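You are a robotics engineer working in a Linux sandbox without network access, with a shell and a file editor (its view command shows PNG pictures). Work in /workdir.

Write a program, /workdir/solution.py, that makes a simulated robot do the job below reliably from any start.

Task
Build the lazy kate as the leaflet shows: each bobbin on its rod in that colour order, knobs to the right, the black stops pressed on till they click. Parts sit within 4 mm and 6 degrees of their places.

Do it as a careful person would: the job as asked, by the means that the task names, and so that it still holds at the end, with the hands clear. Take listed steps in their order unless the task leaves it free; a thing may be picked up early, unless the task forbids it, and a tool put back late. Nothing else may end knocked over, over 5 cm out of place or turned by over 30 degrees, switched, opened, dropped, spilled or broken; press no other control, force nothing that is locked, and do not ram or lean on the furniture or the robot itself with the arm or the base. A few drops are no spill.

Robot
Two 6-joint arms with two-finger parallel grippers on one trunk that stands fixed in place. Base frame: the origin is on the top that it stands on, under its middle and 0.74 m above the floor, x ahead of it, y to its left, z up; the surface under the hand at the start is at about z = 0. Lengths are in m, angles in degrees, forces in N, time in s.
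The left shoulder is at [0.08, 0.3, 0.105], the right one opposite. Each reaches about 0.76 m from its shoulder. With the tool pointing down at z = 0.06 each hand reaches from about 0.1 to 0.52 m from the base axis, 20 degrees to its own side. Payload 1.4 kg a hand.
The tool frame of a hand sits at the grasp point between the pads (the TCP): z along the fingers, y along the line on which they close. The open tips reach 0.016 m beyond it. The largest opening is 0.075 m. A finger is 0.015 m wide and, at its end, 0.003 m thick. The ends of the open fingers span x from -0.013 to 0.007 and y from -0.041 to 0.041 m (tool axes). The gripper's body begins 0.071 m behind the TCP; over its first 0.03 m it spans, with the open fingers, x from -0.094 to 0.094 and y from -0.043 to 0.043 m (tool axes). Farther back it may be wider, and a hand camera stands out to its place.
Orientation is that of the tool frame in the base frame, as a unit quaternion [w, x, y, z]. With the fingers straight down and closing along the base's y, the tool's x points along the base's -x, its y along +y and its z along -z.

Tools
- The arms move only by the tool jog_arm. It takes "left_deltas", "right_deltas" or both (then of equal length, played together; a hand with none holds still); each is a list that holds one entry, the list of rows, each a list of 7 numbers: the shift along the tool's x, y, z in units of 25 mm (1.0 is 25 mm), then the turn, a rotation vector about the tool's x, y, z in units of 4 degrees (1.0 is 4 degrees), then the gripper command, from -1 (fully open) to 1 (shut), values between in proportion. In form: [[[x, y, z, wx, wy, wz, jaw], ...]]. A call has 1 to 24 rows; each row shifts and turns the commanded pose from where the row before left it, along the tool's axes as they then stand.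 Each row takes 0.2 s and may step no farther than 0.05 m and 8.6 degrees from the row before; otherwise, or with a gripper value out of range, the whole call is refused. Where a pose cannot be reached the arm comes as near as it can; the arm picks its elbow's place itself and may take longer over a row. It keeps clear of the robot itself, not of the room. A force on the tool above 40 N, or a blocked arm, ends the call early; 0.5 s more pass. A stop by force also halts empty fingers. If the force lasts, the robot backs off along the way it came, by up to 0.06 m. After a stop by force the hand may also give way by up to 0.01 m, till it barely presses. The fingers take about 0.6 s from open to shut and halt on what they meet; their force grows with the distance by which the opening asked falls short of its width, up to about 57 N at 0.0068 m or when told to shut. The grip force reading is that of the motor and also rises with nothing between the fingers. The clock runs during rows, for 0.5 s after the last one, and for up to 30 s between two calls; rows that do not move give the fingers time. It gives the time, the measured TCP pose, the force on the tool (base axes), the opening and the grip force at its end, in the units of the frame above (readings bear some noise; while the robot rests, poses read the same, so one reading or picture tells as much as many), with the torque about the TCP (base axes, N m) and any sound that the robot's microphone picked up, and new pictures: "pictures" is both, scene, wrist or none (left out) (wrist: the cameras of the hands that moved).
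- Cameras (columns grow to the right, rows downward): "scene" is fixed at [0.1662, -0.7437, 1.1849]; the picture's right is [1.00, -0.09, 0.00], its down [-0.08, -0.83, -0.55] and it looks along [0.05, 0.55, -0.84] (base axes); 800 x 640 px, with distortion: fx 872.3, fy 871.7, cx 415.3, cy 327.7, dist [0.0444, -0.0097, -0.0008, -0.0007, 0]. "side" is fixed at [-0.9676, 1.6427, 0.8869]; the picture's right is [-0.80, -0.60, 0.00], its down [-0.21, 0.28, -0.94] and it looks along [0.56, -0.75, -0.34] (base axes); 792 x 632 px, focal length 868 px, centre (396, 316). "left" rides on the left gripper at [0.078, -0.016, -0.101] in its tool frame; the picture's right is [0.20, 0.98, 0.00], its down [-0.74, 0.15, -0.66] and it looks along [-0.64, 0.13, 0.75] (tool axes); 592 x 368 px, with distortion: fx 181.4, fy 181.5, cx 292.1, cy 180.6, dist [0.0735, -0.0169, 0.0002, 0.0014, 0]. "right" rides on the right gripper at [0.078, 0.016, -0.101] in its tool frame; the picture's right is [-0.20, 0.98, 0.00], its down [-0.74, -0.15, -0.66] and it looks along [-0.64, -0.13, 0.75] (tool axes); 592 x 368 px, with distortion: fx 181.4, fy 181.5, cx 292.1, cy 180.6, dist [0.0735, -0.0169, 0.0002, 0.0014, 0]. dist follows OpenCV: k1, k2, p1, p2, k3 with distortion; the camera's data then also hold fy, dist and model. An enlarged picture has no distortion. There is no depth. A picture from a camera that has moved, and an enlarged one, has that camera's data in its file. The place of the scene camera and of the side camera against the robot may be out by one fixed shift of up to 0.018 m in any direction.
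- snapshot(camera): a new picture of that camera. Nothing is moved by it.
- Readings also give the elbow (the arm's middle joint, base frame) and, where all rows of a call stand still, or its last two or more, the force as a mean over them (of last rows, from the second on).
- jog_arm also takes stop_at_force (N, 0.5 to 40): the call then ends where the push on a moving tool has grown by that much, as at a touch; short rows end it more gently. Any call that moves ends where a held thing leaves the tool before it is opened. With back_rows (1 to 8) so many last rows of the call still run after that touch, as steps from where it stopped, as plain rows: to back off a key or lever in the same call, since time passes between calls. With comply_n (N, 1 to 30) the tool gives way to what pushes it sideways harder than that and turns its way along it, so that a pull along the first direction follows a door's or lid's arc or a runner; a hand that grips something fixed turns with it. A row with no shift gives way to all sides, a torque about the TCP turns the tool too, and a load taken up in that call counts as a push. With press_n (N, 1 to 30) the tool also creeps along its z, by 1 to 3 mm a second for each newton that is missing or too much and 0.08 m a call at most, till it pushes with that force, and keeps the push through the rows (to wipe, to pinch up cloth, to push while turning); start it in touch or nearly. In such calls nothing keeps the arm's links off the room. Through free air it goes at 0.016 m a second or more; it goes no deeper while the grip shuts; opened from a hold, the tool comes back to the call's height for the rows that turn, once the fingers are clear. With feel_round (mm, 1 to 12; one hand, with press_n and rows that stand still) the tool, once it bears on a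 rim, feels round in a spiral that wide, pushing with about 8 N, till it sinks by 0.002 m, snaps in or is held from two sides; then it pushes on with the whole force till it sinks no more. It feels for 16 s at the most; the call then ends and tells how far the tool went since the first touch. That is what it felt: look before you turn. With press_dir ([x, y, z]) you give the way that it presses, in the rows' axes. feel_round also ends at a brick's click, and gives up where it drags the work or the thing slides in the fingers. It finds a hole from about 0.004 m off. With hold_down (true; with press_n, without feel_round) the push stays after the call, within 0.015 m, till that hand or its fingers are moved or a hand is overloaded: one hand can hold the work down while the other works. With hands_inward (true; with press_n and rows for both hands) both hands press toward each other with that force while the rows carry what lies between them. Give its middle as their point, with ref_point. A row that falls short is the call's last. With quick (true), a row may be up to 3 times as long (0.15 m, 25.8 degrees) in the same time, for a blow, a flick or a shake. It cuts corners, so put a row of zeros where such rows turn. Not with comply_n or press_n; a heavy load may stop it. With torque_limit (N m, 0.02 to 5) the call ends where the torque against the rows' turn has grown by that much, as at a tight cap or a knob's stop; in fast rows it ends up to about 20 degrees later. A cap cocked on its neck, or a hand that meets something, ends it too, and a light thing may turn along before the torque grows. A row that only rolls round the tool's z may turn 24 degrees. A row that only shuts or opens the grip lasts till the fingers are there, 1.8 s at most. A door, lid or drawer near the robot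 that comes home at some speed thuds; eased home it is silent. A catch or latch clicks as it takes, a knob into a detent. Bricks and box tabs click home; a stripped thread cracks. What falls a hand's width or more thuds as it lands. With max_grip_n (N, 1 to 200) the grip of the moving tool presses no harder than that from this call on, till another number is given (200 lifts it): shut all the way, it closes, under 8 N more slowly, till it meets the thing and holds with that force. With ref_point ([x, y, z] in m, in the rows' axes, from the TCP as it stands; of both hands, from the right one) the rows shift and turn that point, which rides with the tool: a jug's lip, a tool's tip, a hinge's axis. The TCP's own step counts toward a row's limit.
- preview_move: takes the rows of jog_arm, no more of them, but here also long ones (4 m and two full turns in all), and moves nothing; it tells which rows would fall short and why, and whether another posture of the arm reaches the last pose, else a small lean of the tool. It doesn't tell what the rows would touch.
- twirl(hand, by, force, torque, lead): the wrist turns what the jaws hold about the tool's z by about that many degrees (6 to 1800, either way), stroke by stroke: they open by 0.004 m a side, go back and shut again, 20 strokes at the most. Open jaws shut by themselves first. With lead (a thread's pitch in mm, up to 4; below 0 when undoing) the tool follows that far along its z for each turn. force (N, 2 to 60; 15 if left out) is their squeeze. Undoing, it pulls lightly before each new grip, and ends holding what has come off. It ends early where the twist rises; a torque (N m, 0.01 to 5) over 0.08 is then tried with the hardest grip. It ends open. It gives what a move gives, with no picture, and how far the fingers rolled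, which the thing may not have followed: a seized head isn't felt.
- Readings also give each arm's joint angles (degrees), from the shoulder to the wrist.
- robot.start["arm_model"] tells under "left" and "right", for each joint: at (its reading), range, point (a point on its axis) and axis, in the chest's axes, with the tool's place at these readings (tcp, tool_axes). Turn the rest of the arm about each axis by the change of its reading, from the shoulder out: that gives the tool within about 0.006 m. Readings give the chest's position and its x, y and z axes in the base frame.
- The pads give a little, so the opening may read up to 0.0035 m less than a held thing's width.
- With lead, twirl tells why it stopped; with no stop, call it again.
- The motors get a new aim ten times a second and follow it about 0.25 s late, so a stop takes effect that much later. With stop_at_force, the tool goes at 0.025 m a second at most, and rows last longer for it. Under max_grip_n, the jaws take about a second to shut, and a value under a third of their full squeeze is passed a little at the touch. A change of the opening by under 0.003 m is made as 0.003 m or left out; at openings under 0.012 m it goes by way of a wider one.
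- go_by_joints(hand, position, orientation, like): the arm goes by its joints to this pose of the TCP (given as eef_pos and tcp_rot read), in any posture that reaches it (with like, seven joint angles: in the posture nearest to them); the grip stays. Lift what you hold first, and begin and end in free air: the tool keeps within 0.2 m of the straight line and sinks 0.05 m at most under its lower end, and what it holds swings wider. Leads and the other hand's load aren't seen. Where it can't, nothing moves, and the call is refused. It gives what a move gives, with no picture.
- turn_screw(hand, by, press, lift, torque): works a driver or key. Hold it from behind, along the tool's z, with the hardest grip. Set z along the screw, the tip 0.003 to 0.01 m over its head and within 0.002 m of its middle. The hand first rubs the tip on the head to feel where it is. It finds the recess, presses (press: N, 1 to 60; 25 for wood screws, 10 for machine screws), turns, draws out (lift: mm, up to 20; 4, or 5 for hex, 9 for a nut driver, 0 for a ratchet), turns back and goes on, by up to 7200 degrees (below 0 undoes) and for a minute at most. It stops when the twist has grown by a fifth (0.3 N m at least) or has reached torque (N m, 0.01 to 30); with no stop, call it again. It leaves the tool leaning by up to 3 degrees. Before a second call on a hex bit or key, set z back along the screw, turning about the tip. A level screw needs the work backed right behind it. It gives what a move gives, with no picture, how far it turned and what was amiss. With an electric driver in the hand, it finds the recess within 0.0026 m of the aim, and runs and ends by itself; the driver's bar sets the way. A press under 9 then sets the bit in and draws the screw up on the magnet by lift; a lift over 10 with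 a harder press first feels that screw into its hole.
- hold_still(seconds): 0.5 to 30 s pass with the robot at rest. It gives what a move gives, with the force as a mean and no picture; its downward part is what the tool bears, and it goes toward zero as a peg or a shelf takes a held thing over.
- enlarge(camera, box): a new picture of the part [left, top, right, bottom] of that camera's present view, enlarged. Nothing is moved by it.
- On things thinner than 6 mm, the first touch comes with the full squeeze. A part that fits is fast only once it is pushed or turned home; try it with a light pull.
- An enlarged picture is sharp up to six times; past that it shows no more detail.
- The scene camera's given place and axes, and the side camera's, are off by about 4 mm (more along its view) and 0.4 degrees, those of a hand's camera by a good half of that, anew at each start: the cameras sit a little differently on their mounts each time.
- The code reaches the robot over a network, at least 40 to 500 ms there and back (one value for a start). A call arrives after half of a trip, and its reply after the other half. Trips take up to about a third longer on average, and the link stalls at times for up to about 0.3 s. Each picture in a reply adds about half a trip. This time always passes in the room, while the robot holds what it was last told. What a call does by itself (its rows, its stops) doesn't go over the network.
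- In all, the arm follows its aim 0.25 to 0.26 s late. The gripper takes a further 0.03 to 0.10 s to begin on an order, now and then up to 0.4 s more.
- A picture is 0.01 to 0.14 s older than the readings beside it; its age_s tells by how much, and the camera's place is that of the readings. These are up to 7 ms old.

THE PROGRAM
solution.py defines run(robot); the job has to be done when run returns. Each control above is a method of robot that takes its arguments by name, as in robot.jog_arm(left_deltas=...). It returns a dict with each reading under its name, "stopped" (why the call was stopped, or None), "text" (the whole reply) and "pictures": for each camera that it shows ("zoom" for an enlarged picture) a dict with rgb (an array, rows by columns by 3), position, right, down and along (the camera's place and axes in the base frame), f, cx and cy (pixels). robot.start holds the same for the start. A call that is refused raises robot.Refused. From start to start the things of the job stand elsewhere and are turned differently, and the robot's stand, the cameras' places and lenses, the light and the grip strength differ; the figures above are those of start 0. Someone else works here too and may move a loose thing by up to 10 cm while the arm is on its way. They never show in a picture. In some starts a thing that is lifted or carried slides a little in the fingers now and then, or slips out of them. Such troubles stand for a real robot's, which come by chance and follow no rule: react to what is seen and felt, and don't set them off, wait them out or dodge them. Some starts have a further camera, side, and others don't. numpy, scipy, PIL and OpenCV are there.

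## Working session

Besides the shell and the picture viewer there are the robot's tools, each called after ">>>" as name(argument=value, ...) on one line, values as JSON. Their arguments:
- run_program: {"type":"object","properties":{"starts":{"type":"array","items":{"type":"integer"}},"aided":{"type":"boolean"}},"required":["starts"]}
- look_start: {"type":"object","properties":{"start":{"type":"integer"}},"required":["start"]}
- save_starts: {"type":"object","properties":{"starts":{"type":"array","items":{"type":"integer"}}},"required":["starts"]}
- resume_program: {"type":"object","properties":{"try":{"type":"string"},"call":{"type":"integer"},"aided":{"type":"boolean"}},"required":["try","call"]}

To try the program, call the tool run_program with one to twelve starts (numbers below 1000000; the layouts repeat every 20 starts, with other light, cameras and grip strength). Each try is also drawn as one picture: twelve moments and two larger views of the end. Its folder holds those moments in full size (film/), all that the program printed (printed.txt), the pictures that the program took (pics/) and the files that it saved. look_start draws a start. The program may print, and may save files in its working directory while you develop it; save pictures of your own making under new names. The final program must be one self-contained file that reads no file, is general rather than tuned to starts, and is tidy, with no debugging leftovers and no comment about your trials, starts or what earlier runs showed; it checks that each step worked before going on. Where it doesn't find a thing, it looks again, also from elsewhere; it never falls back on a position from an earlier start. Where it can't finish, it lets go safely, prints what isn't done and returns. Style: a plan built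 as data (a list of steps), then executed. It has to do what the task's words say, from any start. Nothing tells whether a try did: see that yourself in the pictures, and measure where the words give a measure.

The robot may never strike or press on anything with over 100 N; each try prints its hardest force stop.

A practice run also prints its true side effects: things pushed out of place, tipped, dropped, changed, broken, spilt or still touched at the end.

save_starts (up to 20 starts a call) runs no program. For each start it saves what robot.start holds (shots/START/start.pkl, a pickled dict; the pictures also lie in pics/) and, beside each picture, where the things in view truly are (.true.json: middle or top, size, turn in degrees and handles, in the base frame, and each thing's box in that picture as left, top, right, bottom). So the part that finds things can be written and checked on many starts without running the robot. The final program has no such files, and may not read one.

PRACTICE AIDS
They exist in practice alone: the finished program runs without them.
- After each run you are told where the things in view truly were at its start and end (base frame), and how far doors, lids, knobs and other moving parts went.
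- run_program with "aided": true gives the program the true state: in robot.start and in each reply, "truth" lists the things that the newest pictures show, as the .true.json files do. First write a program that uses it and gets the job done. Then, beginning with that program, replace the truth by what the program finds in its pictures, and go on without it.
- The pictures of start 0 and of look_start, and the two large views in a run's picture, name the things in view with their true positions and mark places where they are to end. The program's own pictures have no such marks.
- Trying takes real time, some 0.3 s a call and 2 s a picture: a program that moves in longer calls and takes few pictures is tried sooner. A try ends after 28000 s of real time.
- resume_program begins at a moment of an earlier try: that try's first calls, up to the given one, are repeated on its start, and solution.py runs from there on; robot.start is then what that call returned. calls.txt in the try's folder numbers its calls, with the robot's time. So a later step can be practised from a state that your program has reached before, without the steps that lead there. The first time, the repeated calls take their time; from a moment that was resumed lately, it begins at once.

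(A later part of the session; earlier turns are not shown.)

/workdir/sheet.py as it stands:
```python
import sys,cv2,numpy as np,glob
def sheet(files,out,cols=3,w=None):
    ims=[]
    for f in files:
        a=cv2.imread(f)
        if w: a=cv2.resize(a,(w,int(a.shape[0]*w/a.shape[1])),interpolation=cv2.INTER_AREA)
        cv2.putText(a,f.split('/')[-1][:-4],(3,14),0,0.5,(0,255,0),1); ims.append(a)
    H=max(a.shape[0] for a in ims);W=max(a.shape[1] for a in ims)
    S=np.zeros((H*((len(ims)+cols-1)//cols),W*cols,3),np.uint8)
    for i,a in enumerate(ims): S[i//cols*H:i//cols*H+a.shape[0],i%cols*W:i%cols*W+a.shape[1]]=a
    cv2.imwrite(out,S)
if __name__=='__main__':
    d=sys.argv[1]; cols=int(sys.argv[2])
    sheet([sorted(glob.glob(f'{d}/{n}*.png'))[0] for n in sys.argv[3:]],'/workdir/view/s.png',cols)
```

```bash
cd /workdir && cat src/g_handling.py
```

```text
# ---------------------------------------------------------------- finding and handling the parts

class Handler(Rig):
    def __init__(self, robot):
        super().__init__(robot)
        self.tray = self.world.add(Node("tray", shift(330, 0, 0), tray_shape()), spread(0, 0))
        self.world.add(Scenery("surroundings", np.eye(4), surroundings_shape(), self.tray))
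        self.parts = {name: self.world.add(Part(name, *entry, self.tray), spread(0, 0)) for name, entry in KIT.items()}
        self.base = self.parts["base"]
        for part in self.parts.values():
            part.base = self.base
        self.things = [self.tray, *self.parts.values()]
        self.views, self.support = [], Support()

    def on_base(self, *points):
        return apply(self.base.T, np.array(points) * MM)

    def around(self, x, y, z, size):
        """The corners of a box on the base."""
        return self.on_base(*((x, y, z) + SIGNS * size / 2))

    def stir_base(self, mm):
        self.world.loosen(self.base, spread((mm, mm, 0), (0, 0, mm / 2)))

    def look(self, *shots, fingers=False):
        """Take pictures and correct the world by them; the base may have been pushed, and a held part may have slid."""
        self.views = [self.picture(*shot) for shot in shots]
        self.support = self.world.fit(self.views, self.things + self.hands * fingers)
        self.refit(self.base, spread((5, 5, 0), (0, 0, 2.5)), enough=0.5)
        if self.support.share(self.base, max) < 0.3:
            self.follow_base()
        for hand in self.hands:
            if hand.held:
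                part, slide = hand.held, spread((5, 0.3, 5), (0.5, 4, 0.5))
                self.refit(part, slide, hand.T)
                self.refit(part, slide, hand.T, 0.55, [shift(z=-drop) @ hand.T @ turn(Y, swing) @ part.local
                                                       for drop, swing in SLIDES])
                part.astray = self.support.share(part, max) < part.kind.shows
                if part.astray:
                    raise Setback(f"the {part.name} isn't seen where the fingers should have it")

    def follow_base(self):
        """Search for the base round its last place; if it shows clearly elsewhere, the step has to begin anew."""
        self.views.append(self.picture(self.scene, self.base.T[:3, 3], 2))
        built = [self.base] + [part for part in self.parts.values() if part.parent is self.base]
        places = self.world.search(self.views[-1], built, 120, 3, range(-40, 41, 4), 3)
        if self.refit(self.base, spread((3, 3, 0), (0, 0, 3)), guesses=[T for _, T in places]):
            raise Setback("the base has been moved")

    def refit(self, part, deviation, frame=None, enough=0.75, guesses=None, toll=0.3):
        """Where the last pictures bear a part out poorly, try whether it fits them clearly better nearby."""
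        if not self.support.share(part) < enough:
            return False
        best = kept = self.world.memento()
        needed = self.support.score(part, toll) + 3
        for guess in guesses or [part.T]:
            part.local = inv(part.parent.T) @ guess
            self.world.loosen(part, deviation, frame)
            support = self.world.fit(self.views, [part])
            if support.score(part) > needed and support.share(part) > 0.4:
                log("REFIT", part.name, self.support.counts[part], support.counts[part], tw(inv(kept[0][self.world.nodes.index(part)]) @ part.local))
                best, needed, self.support.counts[part] = self.world.memento(), support.score(part), support.counts[part]
            self.world.restore(kept)
        self.world.restore(best)
        return best is not kept

    def check(self, *parts):
        """Make sure, by the last pictures, that these parts are in their seats."""
        for part in parts:
            self.refit(part, spread(4, 3))
            miss = np.abs(part.miss())
            log("check", part.name, part.miss(), self.support.counts[part])
            if np.any(np.r_[miss[:3], miss[3:].max()] > part.kind.play) or self.support.share(part, max) < 0.22:
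                raise Setback(f"the {part.name} isn't seen in its place")

    def rating(self, hand, poses, ignore=(), opening=None, room=4):
        """How far inside the joints' ranges and how free of other things the hand is at these poses."""
        slack = min(hand.slack(T) for T in poses)
        if slack < 2:
            return slack - 100
        free = min(self.clearance(hand, T, ignore, opening, room) for T in poses)
        return min(slack, 12) + 6 * (free - room)

    def choose(self, hand, poses):
        """The first of these poses that suits the hand, or else the least bad."""
        return max(enumerate(poses), key=lambda pair: self.rating(hand, [pair[1]], room=14) - 0.3 * pair[0])[1]

    def watch_from(self, hand, places, points, work):
        """Send the free hand to the place, of these on the base, that best shows the points while the other is at `work`."""
        def merit(rank):
            with hand.supposed_at(poses[rank]):
                view = 25 * self.in_sight(hand.camera, points) + self.elbow_room()
            return self.rating(hand, [poses[rank]], room=12) + view - 0.3 * rank

        hand.asked_opening = 5
        poses = [hand.feasible(self.base.T @ place, 5) for place in places]
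        with (self.left if hand is self.right else self.right).supposed_at(work):
            best = max(range(len(poses)), key=merit)
        if np.any(np.greater(gap(hand.T, poses[best]), (8, 4))):
            self.travel(hand, poses[best])

    def lookouts(self, hand, middle):
        """Views of the place round a point: the scene camera's, then the hand's from either side above it."""
        yield self.picture(self.scene, middle, 2)
        for aside in (70, -70):
            with suppress(Unreachable):
                self.travel(hand, self.choose(hand, [pose((*middle[:2], 0)) @ shift(-lean * 2, aside, 135) @ aim(0, 0, lean)
                                                     for lean in (15, 25, 5, 35)]))
            yield self.picture(hand.camera)

    def likenesses(self, view, part, reach, step):
        """The two likeliest free places, within reach of the part's last one, where a view shows something like it."""
        last, found, places = part.local, [], []
        starts = [part.resting(floor) for floor in (MAT_TOP, MAT_TOP + 20)]
        starts.append(pose((*part.T[:2, 3], part.cradle[2, 3]), starts[0][:3, :3]))
        yaws = np.arange(0, 360 if part.kind in (ROD, STOP) else 180, 6 if part.kind in (ROD, BOARD) else 15)
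        for start in starts:
            part.local = inv(part.parent.T) @ start
            found += self.world.only(self.tray, part).search(view, [part], reach, step, yaws, 12)
        part.local = last
        for _, T in sorted(found, key=lambda pair: -pair[0]):
            if len(places) < 2 and self.fits_in(part, T) and all(np.any(np.greater(gap(T, P), (5 * step, 90))) for P in places):
                places.append(T)
        log("search", part.name, view.camera.name, [(T[:3, 3] / MM, round(np.arctan2(-T[0, 1], T[1, 1]) / DEG)) for T in places])
        return places

    def suppose(self, part, T):
        self.world.put(part, self.tray, inv(self.tray.T) @ T, spread((4, 4, 2), (2, 0.1, 4)))

    def whereabouts(self, hand, part):
        """Suppose the part, in turn, where it was last known and at the places where pictures show its like."""
        parent, last = part.parent, part.local
        yield
        for view in self.lookouts(hand, (parent.T @ last)[:3, 3]):
            self.world.put(part, parent, last, spread(3, 3))
            places = []
            for T in self.likenesses(view, part, 150, 3):
                self.suppose(part, T)
                places += self.likenesses(self.picture(view.camera, part.corners(25), 6), part, 15, 1.5)[:1] or [T]
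            for T in places:
                self.suppose(part, T)
                yield
        self.world.put(part, parent, last, spread(3, 3))

    def fits_in(self, part, T):
        """Whether the part at this pose would rest on something and not lie inside anything."""
        skin, middle = (min(thing.shape.distance(points, thing.T, 5 * MM) for thing in self.things if thing is not part) / MM
                        for points in (apply(T, part.shape.skin), apply(T, [part.shape.solids[0][1]])))
        return -4.5 < skin < 2.7 and middle > 0

    def plan_grasp(self, hand, part, stations):
        """The grasp, and the part's turns for picking and placing it, that suit both ends of the way."""
        opening, start = part.kind.width + 14, part.upright()
        ignore = [part, *self.hands, self.left.links, self.right.links]
        ends = [[self.base.T @ part.seat @ station for station in stations], [start, start @ shift(z=part.kind.headroom)]]
        best = (-np.inf,)
        for order, grasp in enumerate(part.kind.grasps):
            choice = []
            for frames, room in zip(ends, (2, 3)):
                top = (-np.inf,)
                for rank, symmetry in enumerate(part.kind.turns):
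                    cost = np.linalg.norm(rotvec(symmetry)) / (20 * DEG)
                    if top[0] < 12 - cost:
                        poses = [frame @ symmetry @ grasp for frame in frames]
                        top = max(top, (self.rating(hand, poses, ignore, opening, room) - cost, rank))
                choice.append(top)
            score = choice[0][0] + choice[1][0] - order
            best = max(best, (score, order, choice[1][1], choice[0][1]))
            if score > 22 - order:
                break
        if best[0] < -60:
            raise Unreachable(f"the {part.name} can't be reached")
        return part.kind.grasps[best[1]], part.kind.turns[best[2]], part.kind.turns[best[3]]

    def approach(self, hand, part, stations):
        """Bring the open fingers above the part, anew if it lies far from where it was supposed; tell whether it shows there."""
        for _ in range(3):
            part.grasp, picking, part.placing = self.plan_grasp(hand, part, stations)
            hand.asked_opening, supposed = part.kind.width + 14, part.upright()
            self.travel(hand, supposed @ picking @ shift(z=part.kind.headroom) @ part.grasp)
            self.world.loosen(part, spread((1, 1, 0.3), (0.3, 0.1, 1)))
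            self.look((hand.camera,), (hand.camera, part.corners(6), 4))
            self.refit(part, spread((6, 6, 0.5), (0.5, 0.1, 6)))
            if part.kind is BOARD:
                lengthwise = [part.T @ shift(x) for x in range(-96, 97, 12)]
                self.refit(part, spread((6, 0.5, 0.5), 0.3), guesses=lengthwise, toll=0.37)
            if self.support.share(part) < 0.6 and not part.lodged():
                self.refit(part, spread((2, 2, 2), (2, 0.1, 5)), guesses=self.likenesses(self.views[-1], part, 18, 1.5))
            log("approach", part.name, self.support.counts[part])
            if np.all(np.less(gap(part.upright(), supposed), (9, 7))):
                part.local = inv(part.parent.T) @ part.upright() @ picking
                return self.support.share(part) > 0.5
        return False

    def grasp(self, hand, part, stations):
        """Find the part and shut the fingers on it."""
        for _ in self.whereabouts(hand, part):
            with suppress(Unreachable):
                if self.approach(hand, part, stations):
                    break
        else:
            raise Setback(f"the {part.name} isn't to be found within reach")
        if not part.lodged():
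            part.lay = inv(self.tray.T) @ part.T
        self.move({hand: [part.T @ shift(z=height) @ part.grasp for height in (part.kind.headroom, 8, 1)]}, 8)
        self.settle(hand, part.T @ part.grasp, 1.3, 1)
        self.grip(hand, 0)
        if not hand.grips(part):
            raise Setback(f"the fingers missed the {part.name}")
        self.world.hand_over(part, hand)
        self.world.loosen(part, spread(0.8, 1.2))
        hand.held = part

    def fetch(self, hand, part, stations):
        """Get the part well into the fingers and off its place; one that has slid far in them is taken anew."""
        if hand.held is part and part.round and part.askew():
            self.put_back(hand)
        if hand.held is part:
            return
        self.grasp(hand, part, stations)
        self.move({hand: [hand.feasible(shift(z=26) @ hand.T, 1)]}, 7)
        self.look((hand.camera, part.corners(12), 3))
        if not part.round and part.askew():
            self.put_back(hand)
            raise Setback(f"the {part.name} slid in the fingers")

    def put_back(self, hand):
        """Set the held part down where it was picked up."""
        part = hand.held
        poses = [self.tray.T @ part.lay @ symmetry @ inv(part.local) for symmetry in part.kind.turns]
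        goal = hand.feasible(max(poses, key=lambda T: self.rating(hand, [shift(z=8) @ T, shift(z=30) @ T])
                                 - gap(T, hand.T)[1] / 20), 2)
        if gap(hand.T, goal)[0] > 30:
            self.travel(hand, hand.feasible(shift(z=26) @ goal, 1))
        self.move({hand: [shift(z=1.5) @ goal]}, 4)
        self.settle(hand, shift(z=1) @ goal, 1.3, 1.5)
        self.release(hand, spread(0, 0))
        self.world.put(part, self.tray, part.lay, spread((1.5, 3, 0.5), (1, 0.1, 2)))

    def release(self, hand, deviation):
        """Open the fingers, leaving the part to the base, and draw them up off it."""
        part, hand.held = hand.held, None
        self.world.hand_over(part, self.base)
        self.world.loosen(part, deviation)
        away = shift(*(part.T[:3, 2] * part.kind.headroom)) @ hand.T
        self.grip(hand, part.kind.width + 12)
        self.move({hand: [hand.feasible(away, 1)]}, 10)

    def holding(self, part, offset=np.eye(4)):
        """The pose of the hand at which the part that it holds is offset so from its seat."""
        return self.base.T @ part.seat @ offset @ part.placing @ inv(part.local)

    def line_up(self, part, offset, shots, point=np.eye(4), mm=0.9, degrees=0.6):
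        """Look and correct till a point of the held part is where it belongs at this offset from its seat."""
        def miss():
            return np.array(gap(part.T @ point, self.holding(part, offset) @ part.local @ point))

        hand = part.parent
        for attempt in range(4):
            self.world.loosen(part, spread(0.15, 0.15))
            self.look(*shots())
            seen = miss()
            if part.round and part.askew() and seen[0] > 8:
                raise Setback(f"the {part.name} has slid in the fingers")
            self.settle(hand, self.holding(part, offset), mm, degrees, part.local @ point)
            log("line up", part.name, seen, miss(), self.support.counts[part])
            if np.all(seen < (4, 2.5)) and np.all(miss() < (1.5 * mm + 0.3 * attempt, 2 * degrees + 0.3 * attempt)):
                return
        raise Setback(f"the {part.name} couldn't be lined up")

    def bear_down(self, part, newtons):
        """Press the held part onto its seat, and ease off."""
        hand = part.parent
        self.move({hand: [hand.pushing(self.holding(part), -newtons * Z, part.T[:3, 3])] * 3}, 4)
        self.move({hand: [hand.T]}, 6)

    def recover(self):
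        """After a setback: suppose what has left the fingers where it will have come to rest; set down what lies amiss in them."""
        for hand in self.hands:
            part = hand.held
            if part and not hand.grips(part):
                hand.held = None
                log("LOST", part.name, hand.T[:3, 3] / MM, part.lodged())
                self.world.hand_over(part, self.base)
                self.world.loosen(part, spread(2, 2))
                if not part.lodged():
                    fallen = inv(self.tray.T) @ part.resting(MAT_TOP)
                    self.world.put(part, self.tray, part.lay if gap(fallen, part.lay)[0] < 25 else fallen, spread((3, 3, 1), 2))
                self.grip(hand, part.kind.width + 14)
            elif part and part.astray and not part.lodged():
                self.put_back(hand)
            elif not part and hand.asked_opening == 0:
                self.grip(hand, min(hand.opening + 14, FULL_OPENING))

    def let_go(self):
        """Leave each held part in its seat, or else where it was picked up."""
        for hand in self.hands:
            with suppress(*self.troubles):
                self.recover()
                if hand.held and not hand.held.lodged():
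                    self.put_back(hand)
            with suppress(*self.troubles):
                if hand.held:
                    self.lower(hand)
                    self.release(hand, spread(2, 2))

    def lower(self, hand):
        """Bring the held part straight down till it almost touches what is below it."""
        goal = hand.T
        while not hand.held.lodged() and self.clearance(hand, shift(z=-2) @ goal) > 0.5:
            goal = shift(z=-2) @ goal
        self.move({hand: [goal]}, 5)
```

```bash
cd /workdir && cat src/h_job.py
```

```text
# ---------------------------------------------------------------- the steps

class Job(Handler):
    def find_kit(self):
        """Find the tray in a picture, then learn from close looks at the base how the hands truly lie."""
        guides = [self.tray, self.base] + [part for part in self.parts.values() if part.kind is BOBBIN]
        unknown = self.world.memento()
        for view in chain([self.lenses[self.scene]], self.lookouts(self.left, self.tray.T[:3, 3])):
            for _, T in self.world.search(view, guides, 180, 5, (-8, -4, 0, 4, 8), 1):
                self.world.put(self.tray, None, T, spread((6, 6, 0.3), (0.05, 0.05, 2)))
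            for part in self.parts.values():
                self.world.loosen(part, spread((0.7, 0.7, 0.15), (0.05, 0.05, 0.3)))
            support = self.world.fit([view], self.things)
            log("kit", view.camera.name, [support.counts[g] for g in guides])
            if support.share(self.tray) > 0.7:
                break
            self.world.restore(unknown)
        else:
            raise Setback("the kit isn't to be seen")
        self.look((self.left.camera,), (self.right.camera,))
        for hand, other, y in ((self.right, self.left, 260), (self.left, self.right, -260)):
            hand.asked_opening = 30
            self.travel(other, self.choose(other, [self.base.T @ shift(0, y, 115) @ aim(0, 0, lean) for lean in (10, 20, 30)]))
            self.travel(hand, self.choose(hand, [self.base.T @ shift(0, np.sign(y) * -20, 75) @ aim(0, 0, lean)
                                                 for lean in (0, 10, 20, 30)]))
            self.look((hand.camera,), (other.camera,))
            self.look((hand.camera, hand.T[:3, 3], 1.8), fingers=True)

    def stand_board(self, board):
        """Dip one corner into the slot, draw it to the slot's wall and end, then swing the board down."""
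        def tipped(x, y, depth, pitch, roll):
            return shift(x - 100, y, 12 - depth - 31) @ turn(Y, -pitch) @ turn(X, roll) @ shift(100, 0, 31)

        def shots():
            slot = self.around(SLOT_X, slot_y, 38, (220, 0, 75))
            return (left.camera, slot, 1.7), (right.camera, slot, 2.5)

        def look_again():
            self.world.loosen(board, spread(0.5, 1))
            self.stir_base(1)
            self.look(*shots())

        left, right = self.hands
        self.fetch(left, board, [tipped(4, -2, -30, 7, -5), np.eye(4)])
        corner = inv(board.placing) @ shift(-100, 0, -31)
        slot_y = board.seat[1, 3] / MM
        self.watch_from(right, [shift(20, slot_y - away, 95) @ aim(yaw, lean, 15) for away in (180, 205, 230)
                                for yaw, lean in ((50, 15), (35, 10), (20, 0))],
                        self.around(SLOT_X, slot_y - 9, 30, (200, 0, 30)), self.holding(board))
        self.travel(left, self.holding(board, tipped(4, -2, -20, 7, -5)))
        self.stir_base(0.5)
        self.look((left.camera,), (right.camera,))
        for sweep in (2, 3.5, 5):
            hover = tipped(4, -sweep, -5, 7, -5)
            self.move({left: [self.holding(board, hover)]}, 5)
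            self.line_up(board, hover, shots, corner)
            self.nudge(left, [self.holding(board, tipped(*station)) for station in (
                (4, -sweep, 3, 7, -5), (4, sweep + 1, 4, 7, -5), (4, sweep / 2, 6, 7, -2), (4, 0, 8, 6, 0))], 1.5)
            look_again()
            log("dipped", BASE_TOP - (inv(self.base.T) @ board.T @ corner)[2, 3] / MM, board.miss())
            if (inv(self.base.T) @ board.T @ corner)[2, 3] / MM < BASE_TOP - 2.5:
                break
        else:
            raise Setback(f"the {board.name} didn't find its slot")
        for newtons in (2, 4.5, 7):
            pull, point = -newtons * self.base.T[:3, 0], (board.T @ corner)[:3, 3]
            self.move({left: [left.pushing(self.holding(board, tipped(0, 0, depth, pitch, 0)), share * pull, point)
                              for depth, pitch, share in ((8, 5.5, 1), (8, 0, 1), (15, 0, 0.3))]}, 1.5)
            self.bear_down(board, 12)
            log("swung", newtons, board.miss())
            if board.miss()[2] < 3:
                break
        look_again()
        self.check(board)
        self.release(left, spread(0.3, 0.7))
        self.look(*shots())
        self.check(board)

    def from_right(self):
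        """The right hand's shot of the right board."""
        return self.right.camera, self.on_base((-90, -57, 90), (115, -57, 10)), 2.5

    def from_left(self, rod):
        """The left hand's shot of the place where a rod comes out of the left board."""
        return self.left.camera, self.around(rod.seat[0, 3] / MM, 60, 40, (100, 0, 60)), 3

    def start_rod(self, rod):
        """Put the rod's tip into its hole in the right board, aiming high: the wrist dips when the tip meets the rim."""
        def shots():
            return (left.camera, [rod.T[:3, 3], *self.on_base((x, 30, 60))], 2.5), self.from_right()

        left, right = self.hands
        x = rod.seat[0, 3] / MM
        if right.held is not rod and rod.lodged():
            self.grasp(right, rod, [drawn(-75), np.eye(4)])
        if right.held is rod and rod.tip()[1] > -65 and abs(rod.tip()[2]) < 40:
            self.move({right: [shift(*(-self.base.T[:3, 1] * (rod.tip()[1] + 72))) @ right.T]}, 4)
        if left.held:
            self.put_back(left)
        self.fetch(right, rod, [drawn(-75), np.eye(4)])
        self.watch_from(left, [shift(x - 10, -10, 105) @ aim(yaw, 0, lean)
                               for yaw, lean in ((-20, 25), (-20, 35), (-35, 30), (-20, 15))],
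                        self.around(x, -75, 66, (20, 40, 0)), self.holding(rod, drawn(-47)))
        self.travel(right, self.holding(rod, drawn(-75)))
        self.look((left.camera,), (right.camera,))
        for aside, above in ((0, 1.8), (0, 3.8), (1.5, 2), (-1.5, 2), (0, 0)):
            offset = shift(aside, 0, above)
            self.move({right: [self.holding(rod, offset @ drawn(-61.5))]}, 5)
            self.line_up(rod, offset @ drawn(-61.5), shots, shift(y=ROD_TIP))
            self.nudge(right, [self.holding(rod, offset @ drawn(-49)), self.holding(rod, shift(z=0.5) @ drawn(-48))], 2.5)
            self.stir_base(0.5)
            self.world.loosen(rod, spread(0.2, 0.3))
            self.look(*shots())
            log("started", rod.tip(), rod.miss(), self.support.counts[rod])
            if rod.lodged():
                return
        raise Setback(f"the {rod.name} didn't enter the right board")

    def thread_bobbin(self, bobbin, rod):
        """Hold the bobbin between the boards, push the rod into it and leave it hanging there."""
        def shots():
            return (left.camera, bobbin.corners(25), 2), self.from_right(), (self.scene, bobbin.corners(40), 6)

        left, right = self.hands
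        if left.held is not bobbin and bobbin.lodged() and rod.lodged() and rod.tip()[1] > -25:
            return
        if right.held is not rod or not rod.lodged() or rod.askew():
            self.start_rod(rod)
        if rod.tip()[1] > -46:
            self.move({right: [self.holding(rod, drawn(-49))]}, 3)
            self.settle(right, self.holding(rod, drawn(-49)), 1.5, 1.5)
        self.fetch(left, bobbin, [shift(z=55), np.eye(4)])
        if not bobbin.lodged():
            self.travel(left, self.holding(bobbin, shift(z=55)))
            self.line_up(bobbin, shift(z=52), shots, mm=1.1, degrees=0.8)
            for aside in (0, -3, 3):
                self.nudge(left, [self.holding(bobbin, shift(0, aside, height)) for height in (52, 36)], 4)
                log("between", aside, bobbin.miss())
                if bobbin.miss()[2] < 41:
                    break
                self.move({left: [self.holding(bobbin, shift(0, aside, 54))]}, 5)
            else:
                raise Setback(f"the {bobbin.name} didn't go between the boards")
            self.nudge(left, [self.holding(bobbin, shift(y=aside))], 6)
        self.line_up(bobbin, np.eye(4), shots, mm=1.3, degrees=0.9)
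        last = next((y for y in range(30, -15, -5) if self.clearance(right, self.holding(rod, drawn(y)), self.things) > 12), -15)
        for depth in (-25, last):
            if rod.lodged():
                self.move({right: [self.holding(rod, drawn(depth))]}, 4)
            if rod.tip()[1] < depth - 8:
                raise Setback(f"the {rod.name} didn't enter the {bobbin.name}")
        self.stir_base(0.5)
        self.world.loosen(rod, spread(0.3, 0.5))
        self.look(*shots())
        log("threaded", depth, rod.tip(), rod.miss(), bobbin.miss(), self.support.counts[rod])
        if not rod.lodged() or rod.tip()[1] < depth - 10:
            raise Setback(f"the {rod.name} didn't enter the {bobbin.name}")
        self.check(bobbin)
        self.release(left, spread(1, 1))

    def push_home(self, bobbin, rod):
        """Steer the rod's tip, which the bobbin hides, through the left board till the knob is home."""
        def shots():
            axis = level(rod.T)
            along = apply(inv(axis), self.on_base((0, 1.5, ROD_Z))[0])[1] / MM
            self.world.put(bobbin, rod, inv(rod.T) @ axis @ shift(0, along, -1.2), spread((0.3, 1.5, 0.15), (0.15, 0, 0.3)))
            camera, points, zoom = self.from_left(rod)
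            return (camera, [*points, *self.on_base((x, -57, 70))], zoom), self.from_right()

        def look_again():
            self.stir_base(1)
            self.world.loosen(rod, spread(0.3, 0.5))
            self.look(*shots())

        left, right = self.hands
        x = rod.seat[0, 3] / MM
        if right.held is rod and rod.askew():
            self.release(right, spread(1, 2))
        if right.held is not rod:
            self.grasp(right, rod, [np.eye(4)])
        self.watch_from(left, [shift(x, 125, 85) @ aim(-90, -lean, roll) for lean, roll in ((35, 0), (35, 15), (25, 0), (35, -15))],
                        self.around(x, 60, ROD_Z, (16, 0, 16)), self.holding(rod))
        for aside, above in ((0, 0.4), (0, 2), (1.5, 0.4), (-1.5, 0.4), (0, -1)):
            if rod.tip()[1] > 53:
                break
            self.move({right: [self.holding(rod, drawn(39, aside, above))]}, 4)
            self.world.loosen(rod, spread(0.3, 0.7))
            self.line_up(rod, drawn(39, aside, above), shots, shift(y=ROD_TIP), 1.1, 1)
            self.nudge(right, [self.holding(rod, drawn(58, aside, above))], 2.5)
            look_again()
            log("second hole", rod.tip(), self.support.counts[rod])
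        if rod.tip()[1] <= 53:
            raise Setback(f"the {rod.name} didn't enter the left board")
        self.move({right: [self.holding(rod, shift(y=4))]}, 3)
        look_again()
        self.check(rod, bobbin)
        self.move({right: [right.T]})
        self.release(right, spread(0.5, 0.7))
        self.world.hand_over(bobbin, self.base)

    def press_stop(self, stop, rod):
        """Hold the rod by its knob and press the stop onto its tip till it clicks."""
        def shots():
            return [self.from_left(rod)]

        left, right = self.hands
        if not stop.clicked:
            if right.held is not rod:
                self.grasp(right, rod, [np.eye(4)])
                self.stir_base(1)
            if left.held is not stop and stop.lodged():
                self.grasp(left, stop, [np.eye(4)])
            if not stop.lodged():
                self.fetch(left, stop, [shift(y=35), np.eye(4)])
                self.travel(left, self.holding(stop, shift(y=35)))
                self.look((left.camera,), *shots())
                self.move({left: [self.holding(stop, shift(y=18))]}, 5)
                self.line_up(stop, shift(y=18), shots)
            self.nudge(left, [self.holding(stop, shift(y=2))], 2)
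            self.world.loosen(stop, spread(0.3, 0.7))
            self.stir_base(1)
            self.look(*shots())
            log("on tip", stop.miss(), rod.miss(), self.support.counts[stop])
            if stop.miss()[1] - rod.miss()[1] < 10:
                self.squeeze(stop, rod)
        if not stop.clicked:
            self.move({left: [self.holding(stop, shift(y=30))]}, 4)
            raise Setback(f"the {stop.name} didn't click")
        for hand in self.hands:
            if hand.held:
                self.release(hand, spread(0.7, 0.7))
        self.stir_base(1.5)
        self.look(*shots(), (right.camera, rod.corners(20), 3))
        self.check(stop, rod)

    def squeeze(self, stop, rod):
        """Push the stop and the rod against each other, harder and harder till the click, and ease off."""
        places = {self.left: self.holding(stop, shift(y=2)), self.right: self.holding(rod)}
        for newtons in range(8, 29, 4):
            paths = {hand: [hand.pushing(places[hand], sign * newtons * self.base.T[:3, 1], hand.held.T[:3, 3])] * 2
                     for hand, sign in zip(self.hands, (-1, 1))}
            if stop.clicked or not self.move(paths, 6):
                break
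        self.move({self.left: [self.holding(stop)], self.right: [self.holding(rod)]}, 10)

    def plant_post(self, post):
        """Lower the post into its hole, lifting and aiming anew where it meets the rim."""
        def shots():
            return [(hand.camera, self.around(POST_X, 0, 40, (50, 50, 80)), 4) for hand in self.hands]

        left, right = self.hands
        rim = BASE_TOP - POST_FLOOR
        self.fetch(left, post, [shift(z=rim + 18), np.eye(4)])
        self.watch_from(right, [shift(x, -225, 75) @ aim(yaw, 25, lean)
                                for lean in (0, 15) for x, yaw in ((-110, 80), (-100, 60), (-90, 45))],
                        self.around(POST_X, -8, 25, (20, 0, 26)), self.holding(post))
        self.travel(left, self.holding(post, shift(z=rim + 18)))
        self.look((left.camera,), (right.camera,))
        for x, y in ((0, 0), (0, 0), (0, 1), (0, -1), (1, 0), (-1, 0)):
            self.move({left: [self.holding(post, shift(x, y, rim + 4))]}, 5)
            self.world.loosen(post, spread(0.5, 0.7))
            self.line_up(post, shift(x, y, rim + 2.5), shots, mm=0.7)
            self.nudge(left, [self.holding(post, shift(x, y, rim - 7))], 1.5)
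            log("dipped", post.miss())
            if post.miss()[2] < rim - 3.5:
                break
        else:
            raise Setback("the post didn't find its hole")
        self.move({left: [self.holding(post, shift(z=-1))]}, 2)
        self.bear_down(post, 8)
        self.stir_base(1)
        self.world.loosen(post, spread(1, 1))
        self.look(*shots())
        self.check(post)
        self.release(left, spread(0.5, 1))
        self.look(*shots())
        self.check(post)

    def stand_clear(self):
        """Take the hands off to the sides, from where they see the whole kate."""
        for hand, other, side in ((self.left, self.right, 1), (self.right, self.left, -1)):
            self.watch_from(hand, [shift(-30, side * 205, 110) @ aim(-side * yaw, -side * 15, lean)
                                   for yaw in (70, 50, 30) for lean in (0, 15, 25)],
                            self.around(-10, side * 35, 55, (200, 70, 20)), other.T)

    def look_over(self):
        """With the hands clear, see that every part is still in its seat."""
        self.stand_clear()
        self.stir_base(1)
        self.look(*((hand.camera, self.around(0, 0, 40, (250, 170, 100)), 3) for hand in self.hands))
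        self.check(*self.parts.values())

    def carry_out(self, step):
        """Try a step till it works; gives what stood in its way if it never does."""
        for _ in range(ATTEMPTS):
            try:
                self.recover()
                step.action(self, *(self.parts[name] for name in step.parts))
                return None
            except self.troubles as setback:
                trouble = setback
                log("SETBACK", step.label, setback)
                print(f"{step.label}: {setback}")
        return trouble

    def give_up(self):
        self.let_go()
        with suppress(*self.troubles):
            self.stand_clear()


# ---------------------------------------------------------------- the plan

ATTEMPTS = 5
Step = namedtuple("Step", "label action parts")
PLAN = [
    Step("find the kit", Job.find_kit, []),
    Step("stand the right board in its slot", Job.stand_board, ["right board"]),
    Step("stand the left board in its slot", Job.stand_board, ["left board"]),
    Step("start the far rod", Job.start_rod, ["far rod"]),
    Step("thread the teal bobbin", Job.thread_bobbin, ["teal bobbin", "far rod"]),
    Step("push the far rod home", Job.push_home, ["teal bobbin", "far rod"]),
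    Step("start the middle rod", Job.start_rod, ["middle rod"]),
    Step("thread the yellow bobbin", Job.thread_bobbin, ["yellow bobbin", "middle rod"]),
    Step("push the middle rod home", Job.push_home, ["yellow bobbin", "middle rod"]),
    Step("start the near rod", Job.start_rod, ["near rod"]),
    Step("thread the red bobbin", Job.thread_bobbin, ["red bobbin", "near rod"]),
    Step("push the near rod home", Job.push_home, ["red bobbin", "near rod"]),
    Step("press the far stop on", Job.press_stop, ["far stop", "far rod"]),
    Step("press the middle stop on", Job.press_stop, ["middle stop", "middle rod"]),
    Step("press the near stop on", Job.press_stop, ["near stop", "near rod"]),
    Step("plant the guide post", Job.plant_post, ["post"]),
    Step("look the kate over", Job.look_over, []),
]


def run(robot):
    job = Job(robot)
    for number, step in enumerate(PLAN):
        if job.carry_out(step):
            job.give_up()
            print("Not done: " + "; ".join(left.label for left in PLAN[number:]) + ".")
            return
    print("The lazy kate is built.")
```

```bash
cd /workdir && cat lg.sh; cat x3.py; cat off.py; cat sh2.py; ls runs/019_start115 | head -30; grep -n "SETBACK" runs/019_start115/log.txt
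```

```text
#!/bin/bash
# lg.sh run from to : compact log between two call numbers
awk -v a=$2 -v b=$3 '/^#/{n=substr($1,2)+0} n>=a && n<=b' runs/$1/log.txt | grep -v ^TRUTH | sed -e 's/ t=[0-9.]*//; s/  */ /g; s/\[ /[/g; s/ \]/]/g' | cut -c1-${4:-150}
def run(robot):
    import traceback
    j, tag = begin(robot)
    first = 0 if tag is None else int(tag.split()[0]) + 1
    for k, step in enumerate(PLAN):
        if k < first: continue
        try:
            if j.carry_out(step):
                checkpoint(j, f"{k - 1} failed"); j.give_up(); print("NOT DONE from", step.label); _flush(None); return
        except Exception as e:
            log("FAILED", k, traceback.format_exc()); print("failed", k, e); checkpoint(j, f"{k - 1} crashed"); return
        checkpoint(j, f"{k} {step.label}")
    print("built")
"""offline: a Job at a checkpoint, with the pictures of given calls"""
import sys,pickle,json,glob,os,types,numpy as np,cv2,time
exec(''.join(open(f).read() for f in sorted(glob.glob('/workdir/src/*.py'))))
np.set_printoptions(precision=1,suppress=True,linewidth=200)
log=print
def tw(T): return pose_twist(T)/spread(1,1)
def load_picture(path):
    p=json.load(open(path[:-4]+'.json')); p['rgb']=cv2.imread(path)[:,:,::-1].copy(); return p
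def pic_of(run,call):
    calls=[l.split() for l in open(f'runs/{run}/calls.txt')]
    k=[int(c[0]) for c in calls if c[3] in('snapshot','enlarge')].index(call)
    return load_picture([f for f in sorted(glob.glob(f'runs/{run}/pics/*.png')) if '/000_' not in f][k])
def job_at(run,n,call=None,file='state'):
    R=types.SimpleNamespace(start=pickle.load(open(f'runs/{run}/start.pkl','rb')),Refused=KeyError); j=Job(R); N=j.world.nodes
    st=pickle.load(open(f'runs/{run}/{file}_{n:03d}.pkl','rb')); rec=pickle.load(open(f'runs/{run}/rec.pkl','rb'))
    for node,(name,m,p) in zip(N,st['nodes']): node.parent=None if p is None else N[p]; node.restore(m)
    for h,(c,o,held,mount) in zip(j.hands,st['hands']):
        h.command,h.asked_opening,h.held,h.mount=c,o,None if held is None else N[held],mount
        r=[r for r in rec if r['side']==h.name and r['n']<=(call or n)][-1]
        h.reading,h.joints=r['reading'],r['joints']; h.opening=h.held.kind.width-2 if h.held else o; h.shape=gripper_shape(h.opening)
        h.twists=np.c_[h.chain(h.joints+h.errors[:6])[1],np.eye(6)]; h.restore(h.errors); h.links.shape=link_shape(h.chain(h.joints)[2])
    for k,p in st['placing'].items(): j.parts[k].placing,j.parts[k].grasp,j.parts[k].lay=p
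    j.world.cov=st['cov']; return j
def feed(j,run,calls):
    it=iter(calls)
    def f(camera,**kw):
        p=pic_of(run,next(it)); return dict(pictures={camera:p,'zoom':p})
    j.robot.snapshot=j.robot.enlarge=f
def overlay(j,path):
    ims=[]
    for v in j.views:
        m=Marks(j.world,v,j.things,4,2); im=v.rgb.copy()
        uv,_=m.linearise(j.world); off,odds=m.candidates(uv,3); ok=((np.abs(off)<1)&(odds>0)).any(1)
        for p,o in zip(np.round(uv).astype(int),ok):
            if 0<=p[0]<im.shape[1] and 0<=p[1]<im.shape[0]: im[p[1],p[0]]=(0,255,0) if o else (255,0,255)
        ims.append(im[:368,:592])
    return np.hstack(ims)
import sys
from sheet import sheet
d='/workdir/runs/'+sys.argv[1]+'/fit/'
sheet([d+n+'.png' for n in sys.argv[3:]],'/workdir/view/s.png',int(sys.argv[2]))
calls.txt
film
film.png
fit
log.txt
looks
pics
printed.txt
rec.pkl
solution.py
start.pkl
state_012.pkl
state_045.pkl
state_076.pkl
state_131.pkl
state_197.pkl
state_212.pkl
state_309.pkl
truth.pkl
151:SETBACK start the far rod the far rod isn't seen where the fingers should have it
176:SETBACK start the far rod the far rod isn't seen where the fingers should have it
386:SETBACK start the middle rod the middle rod isn't seen where the fingers should have it
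417:SETBACK start the middle rod the middle rod isn't seen where the fingers should have it
466:SETBACK start the middle rod the middle rod isn't seen where the fingers should have it
493:SETBACK start the middle rod the middle rod isn't seen where the fingers should have it
```

```bash
cd /workdir && cat dev.py; cat dev2.py | head -150; cat build.py; cat x7.py
```

```text
import glob,pickle,json,time,sys
def source(names): return ''.join(open(glob.glob(f'/workdir/src/{n}_*.py')[0]).read() for n in names)
def draw(g,world,view,things,scale=1,spacing=4):
    import cv2,numpy as np
    m=g['Marks'](world,view,things,spacing,2); im=cv2.resize(view.rgb,None,fx=scale,fy=scale,interpolation=cv2.INTER_CUBIC).copy()
    if len(m):
        uv,_=m.linearise(world); off,odds=m.candidates(uv,3); ok=((np.abs(off)<1)&(odds>0)).any(1)
        for p,o in zip(uv,ok):
            q=np.round((p+0.5)*scale-0.5).astype(int); im[q[1],q[0]]=(0,255,0) if o else (255,0,255)
            if scale>1: im[q[1]:q[1]+2,q[0]:q[0]+2]=im[q[1],q[0]]
    return im
def tile(ims,cols,out='/workdir/view/s.png'):
    import cv2,numpy as np
    H=max(a.shape[0] for a in ims);W=max(a.shape[1] for a in ims)
    S=np.zeros((H*((len(ims)+cols-1)//cols),W*cols,3),np.uint8)
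    for i,a in enumerate(ims): S[i//cols*H:i//cols*H+a.shape[0],i%cols*W:i%cols*W+a.shape[1]]=a
    cv2.imwrite(out,S[:,:,::-1])
"""offline helper: load a checkpoint state + the pictures of a run"""
import sys,pickle,json,glob,os,numpy as np,cv2
src=''.join(open(f).read() for f in sorted(glob.glob('/workdir/src/*.py')))
exec(src)
np.set_printoptions(precision=2,suppress=True,linewidth=200)
def load_picture(path):
    p=json.load(open(path[:-4]+'.json')); p['rgb']=cv2.imread(path)[:,:,::-1].copy(); return p
def overlay(world,view,things,path=None):
    m=Marks(world,view,things,4,2); im=view.rgb.copy()
    uv,_=m.linearise(world); off,odds=m.candidates(uv,3); ok=((np.abs(off)<1)&(odds>0)).any(1)
    for p,o in zip(np.round(uv).astype(int),ok):
        if 0<=p[0]<im.shape[1] and 0<=p[1]<im.shape[0]: im[p[1],p[0]]=(0,255,0) if o else (255,0,255)
    if path: cv2.imwrite(path,im[:,:,::-1])
    return im
import sys,glob,re
src=''.join(open(f).read() for f in sorted(glob.glob('/workdir/src/*.py')))
if len(sys.argv)>1: src+=open('/workdir/hook.py').read()+open(sys.argv[1]).read()
else: src=''.join(l for l in src.splitlines(True) if not re.match(r'\s*log\(',l) and not l.rstrip().endswith('# dev'))
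open('/workdir/solution.py','w').write(src); compile(src,'solution.py','exec')
KEYS = {-0.2161: 113, -0.1175: 115, -0.0318: 119, 0.7293: 120, 0.6012: 121}

def drop(j, hand, part, stations, share):
    j.fetch(hand, part, stations)
    path = j.route(hand, j.holding(part, stations[0])); k = max(int(len(path) * share), 1)
    track = glide([hand.command] + [hand.reading_at(T) for T in path[:k + 2]], 28, 8)
    if len(track) > 20: j.play({hand: track[:-8]}); track = track[-8:]
    rows = [[*(pose_twist(inv(A) @ B) / spread(25, 4)).tolist(), 1 if i < len(track) - 3 else 1 - 2 * (part.kind.width + 16) / 75] for i, (A, B) in enumerate(zip([hand.command] + track, track))]
    j.call("jog_arm", **{hand.name + "_deltas": [rows]}); hand.command = track[-1]
    hand.held = None; hand.asked_opening = 5; middle = part.T[:3, 3].copy()
    log("DROP", part.name, hand.name, _S["n"], middle / MM, round(share, 2))
    j.world.put(part, j.tray, shift(0, 0, -500), spread(0, 0))
    for aside in (70, -70):
        with suppress(Unreachable):
            j.travel(hand, j.choose(hand, [pose((*middle[:2], 0)) @ shift(-lean * 2 - 10, aside, 150) @ aim(0, 0, lean) for lean in (5, 15, 25, 35)]))
        j.world.loosen(hand, np.r_[np.zeros(6), spread(0.3, 0.1)])
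        j.look((hand.camera,), (j.scene, (*middle[:2], 0.03), 2.5)); log("SURVEY", part.name, _S["n"])
    checkpoint(j, "drop")
def run(robot):
    import traceback
    j, tag = begin(robot)
    x = float(_pk.load(open("start.pkl", "rb"))["pictures"]["scene"]["position"][0]); which = KEYS.get(round(x, 4)); log("WHICH", which)
    for k, step in enumerate(PLAN[:{115: 7, 119: 2, 121: 3, 120: 3, 113: 3}.get(which, 1)]):
        if j.carry_out(step): checkpoint(j, f"{k - 1} failed"); return
        checkpoint(j, f"{k} {step.label}")
    if which: return
    rnd = np.random.default_rng(int(abs(x) * 1e4)); P = j.parts
    small = [("far stop", [shift(y=35), np.eye(4)]), ("post", [shift(z=34), np.eye(4)]), ("teal bobbin", [shift(z=55), np.eye(4)])]
    board = [shift(0, 0, 35), np.eye(4)]
    todo = [(j.right, "far rod", [drawn(-75), np.eye(4)])] + [(j.left, *small[i]) for i in rnd.permutation(3)[:2]] + [(j.left, "right board", board), (j.left, "left board", board)]
    for hand, name, stations in todo:
        try:
            j.recover(); drop(j, hand, P[name], stations, rnd.uniform(0.6, 1) if name == "right board" else rnd.uniform(0.2, 0.7) if name == "left board" else rnd.uniform(0.15, 1))
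            if hand is j.right: j.travel(hand, j.choose(hand, [j.base.T @ shift(0, -280, 115) @ aim(0, 0, lean) for lean in (10, 20, 30)]))
        except Exception as e:
            log("FAILED", name, traceback.format_exc()); j.let_go()
    checkpoint(j, "end")
```

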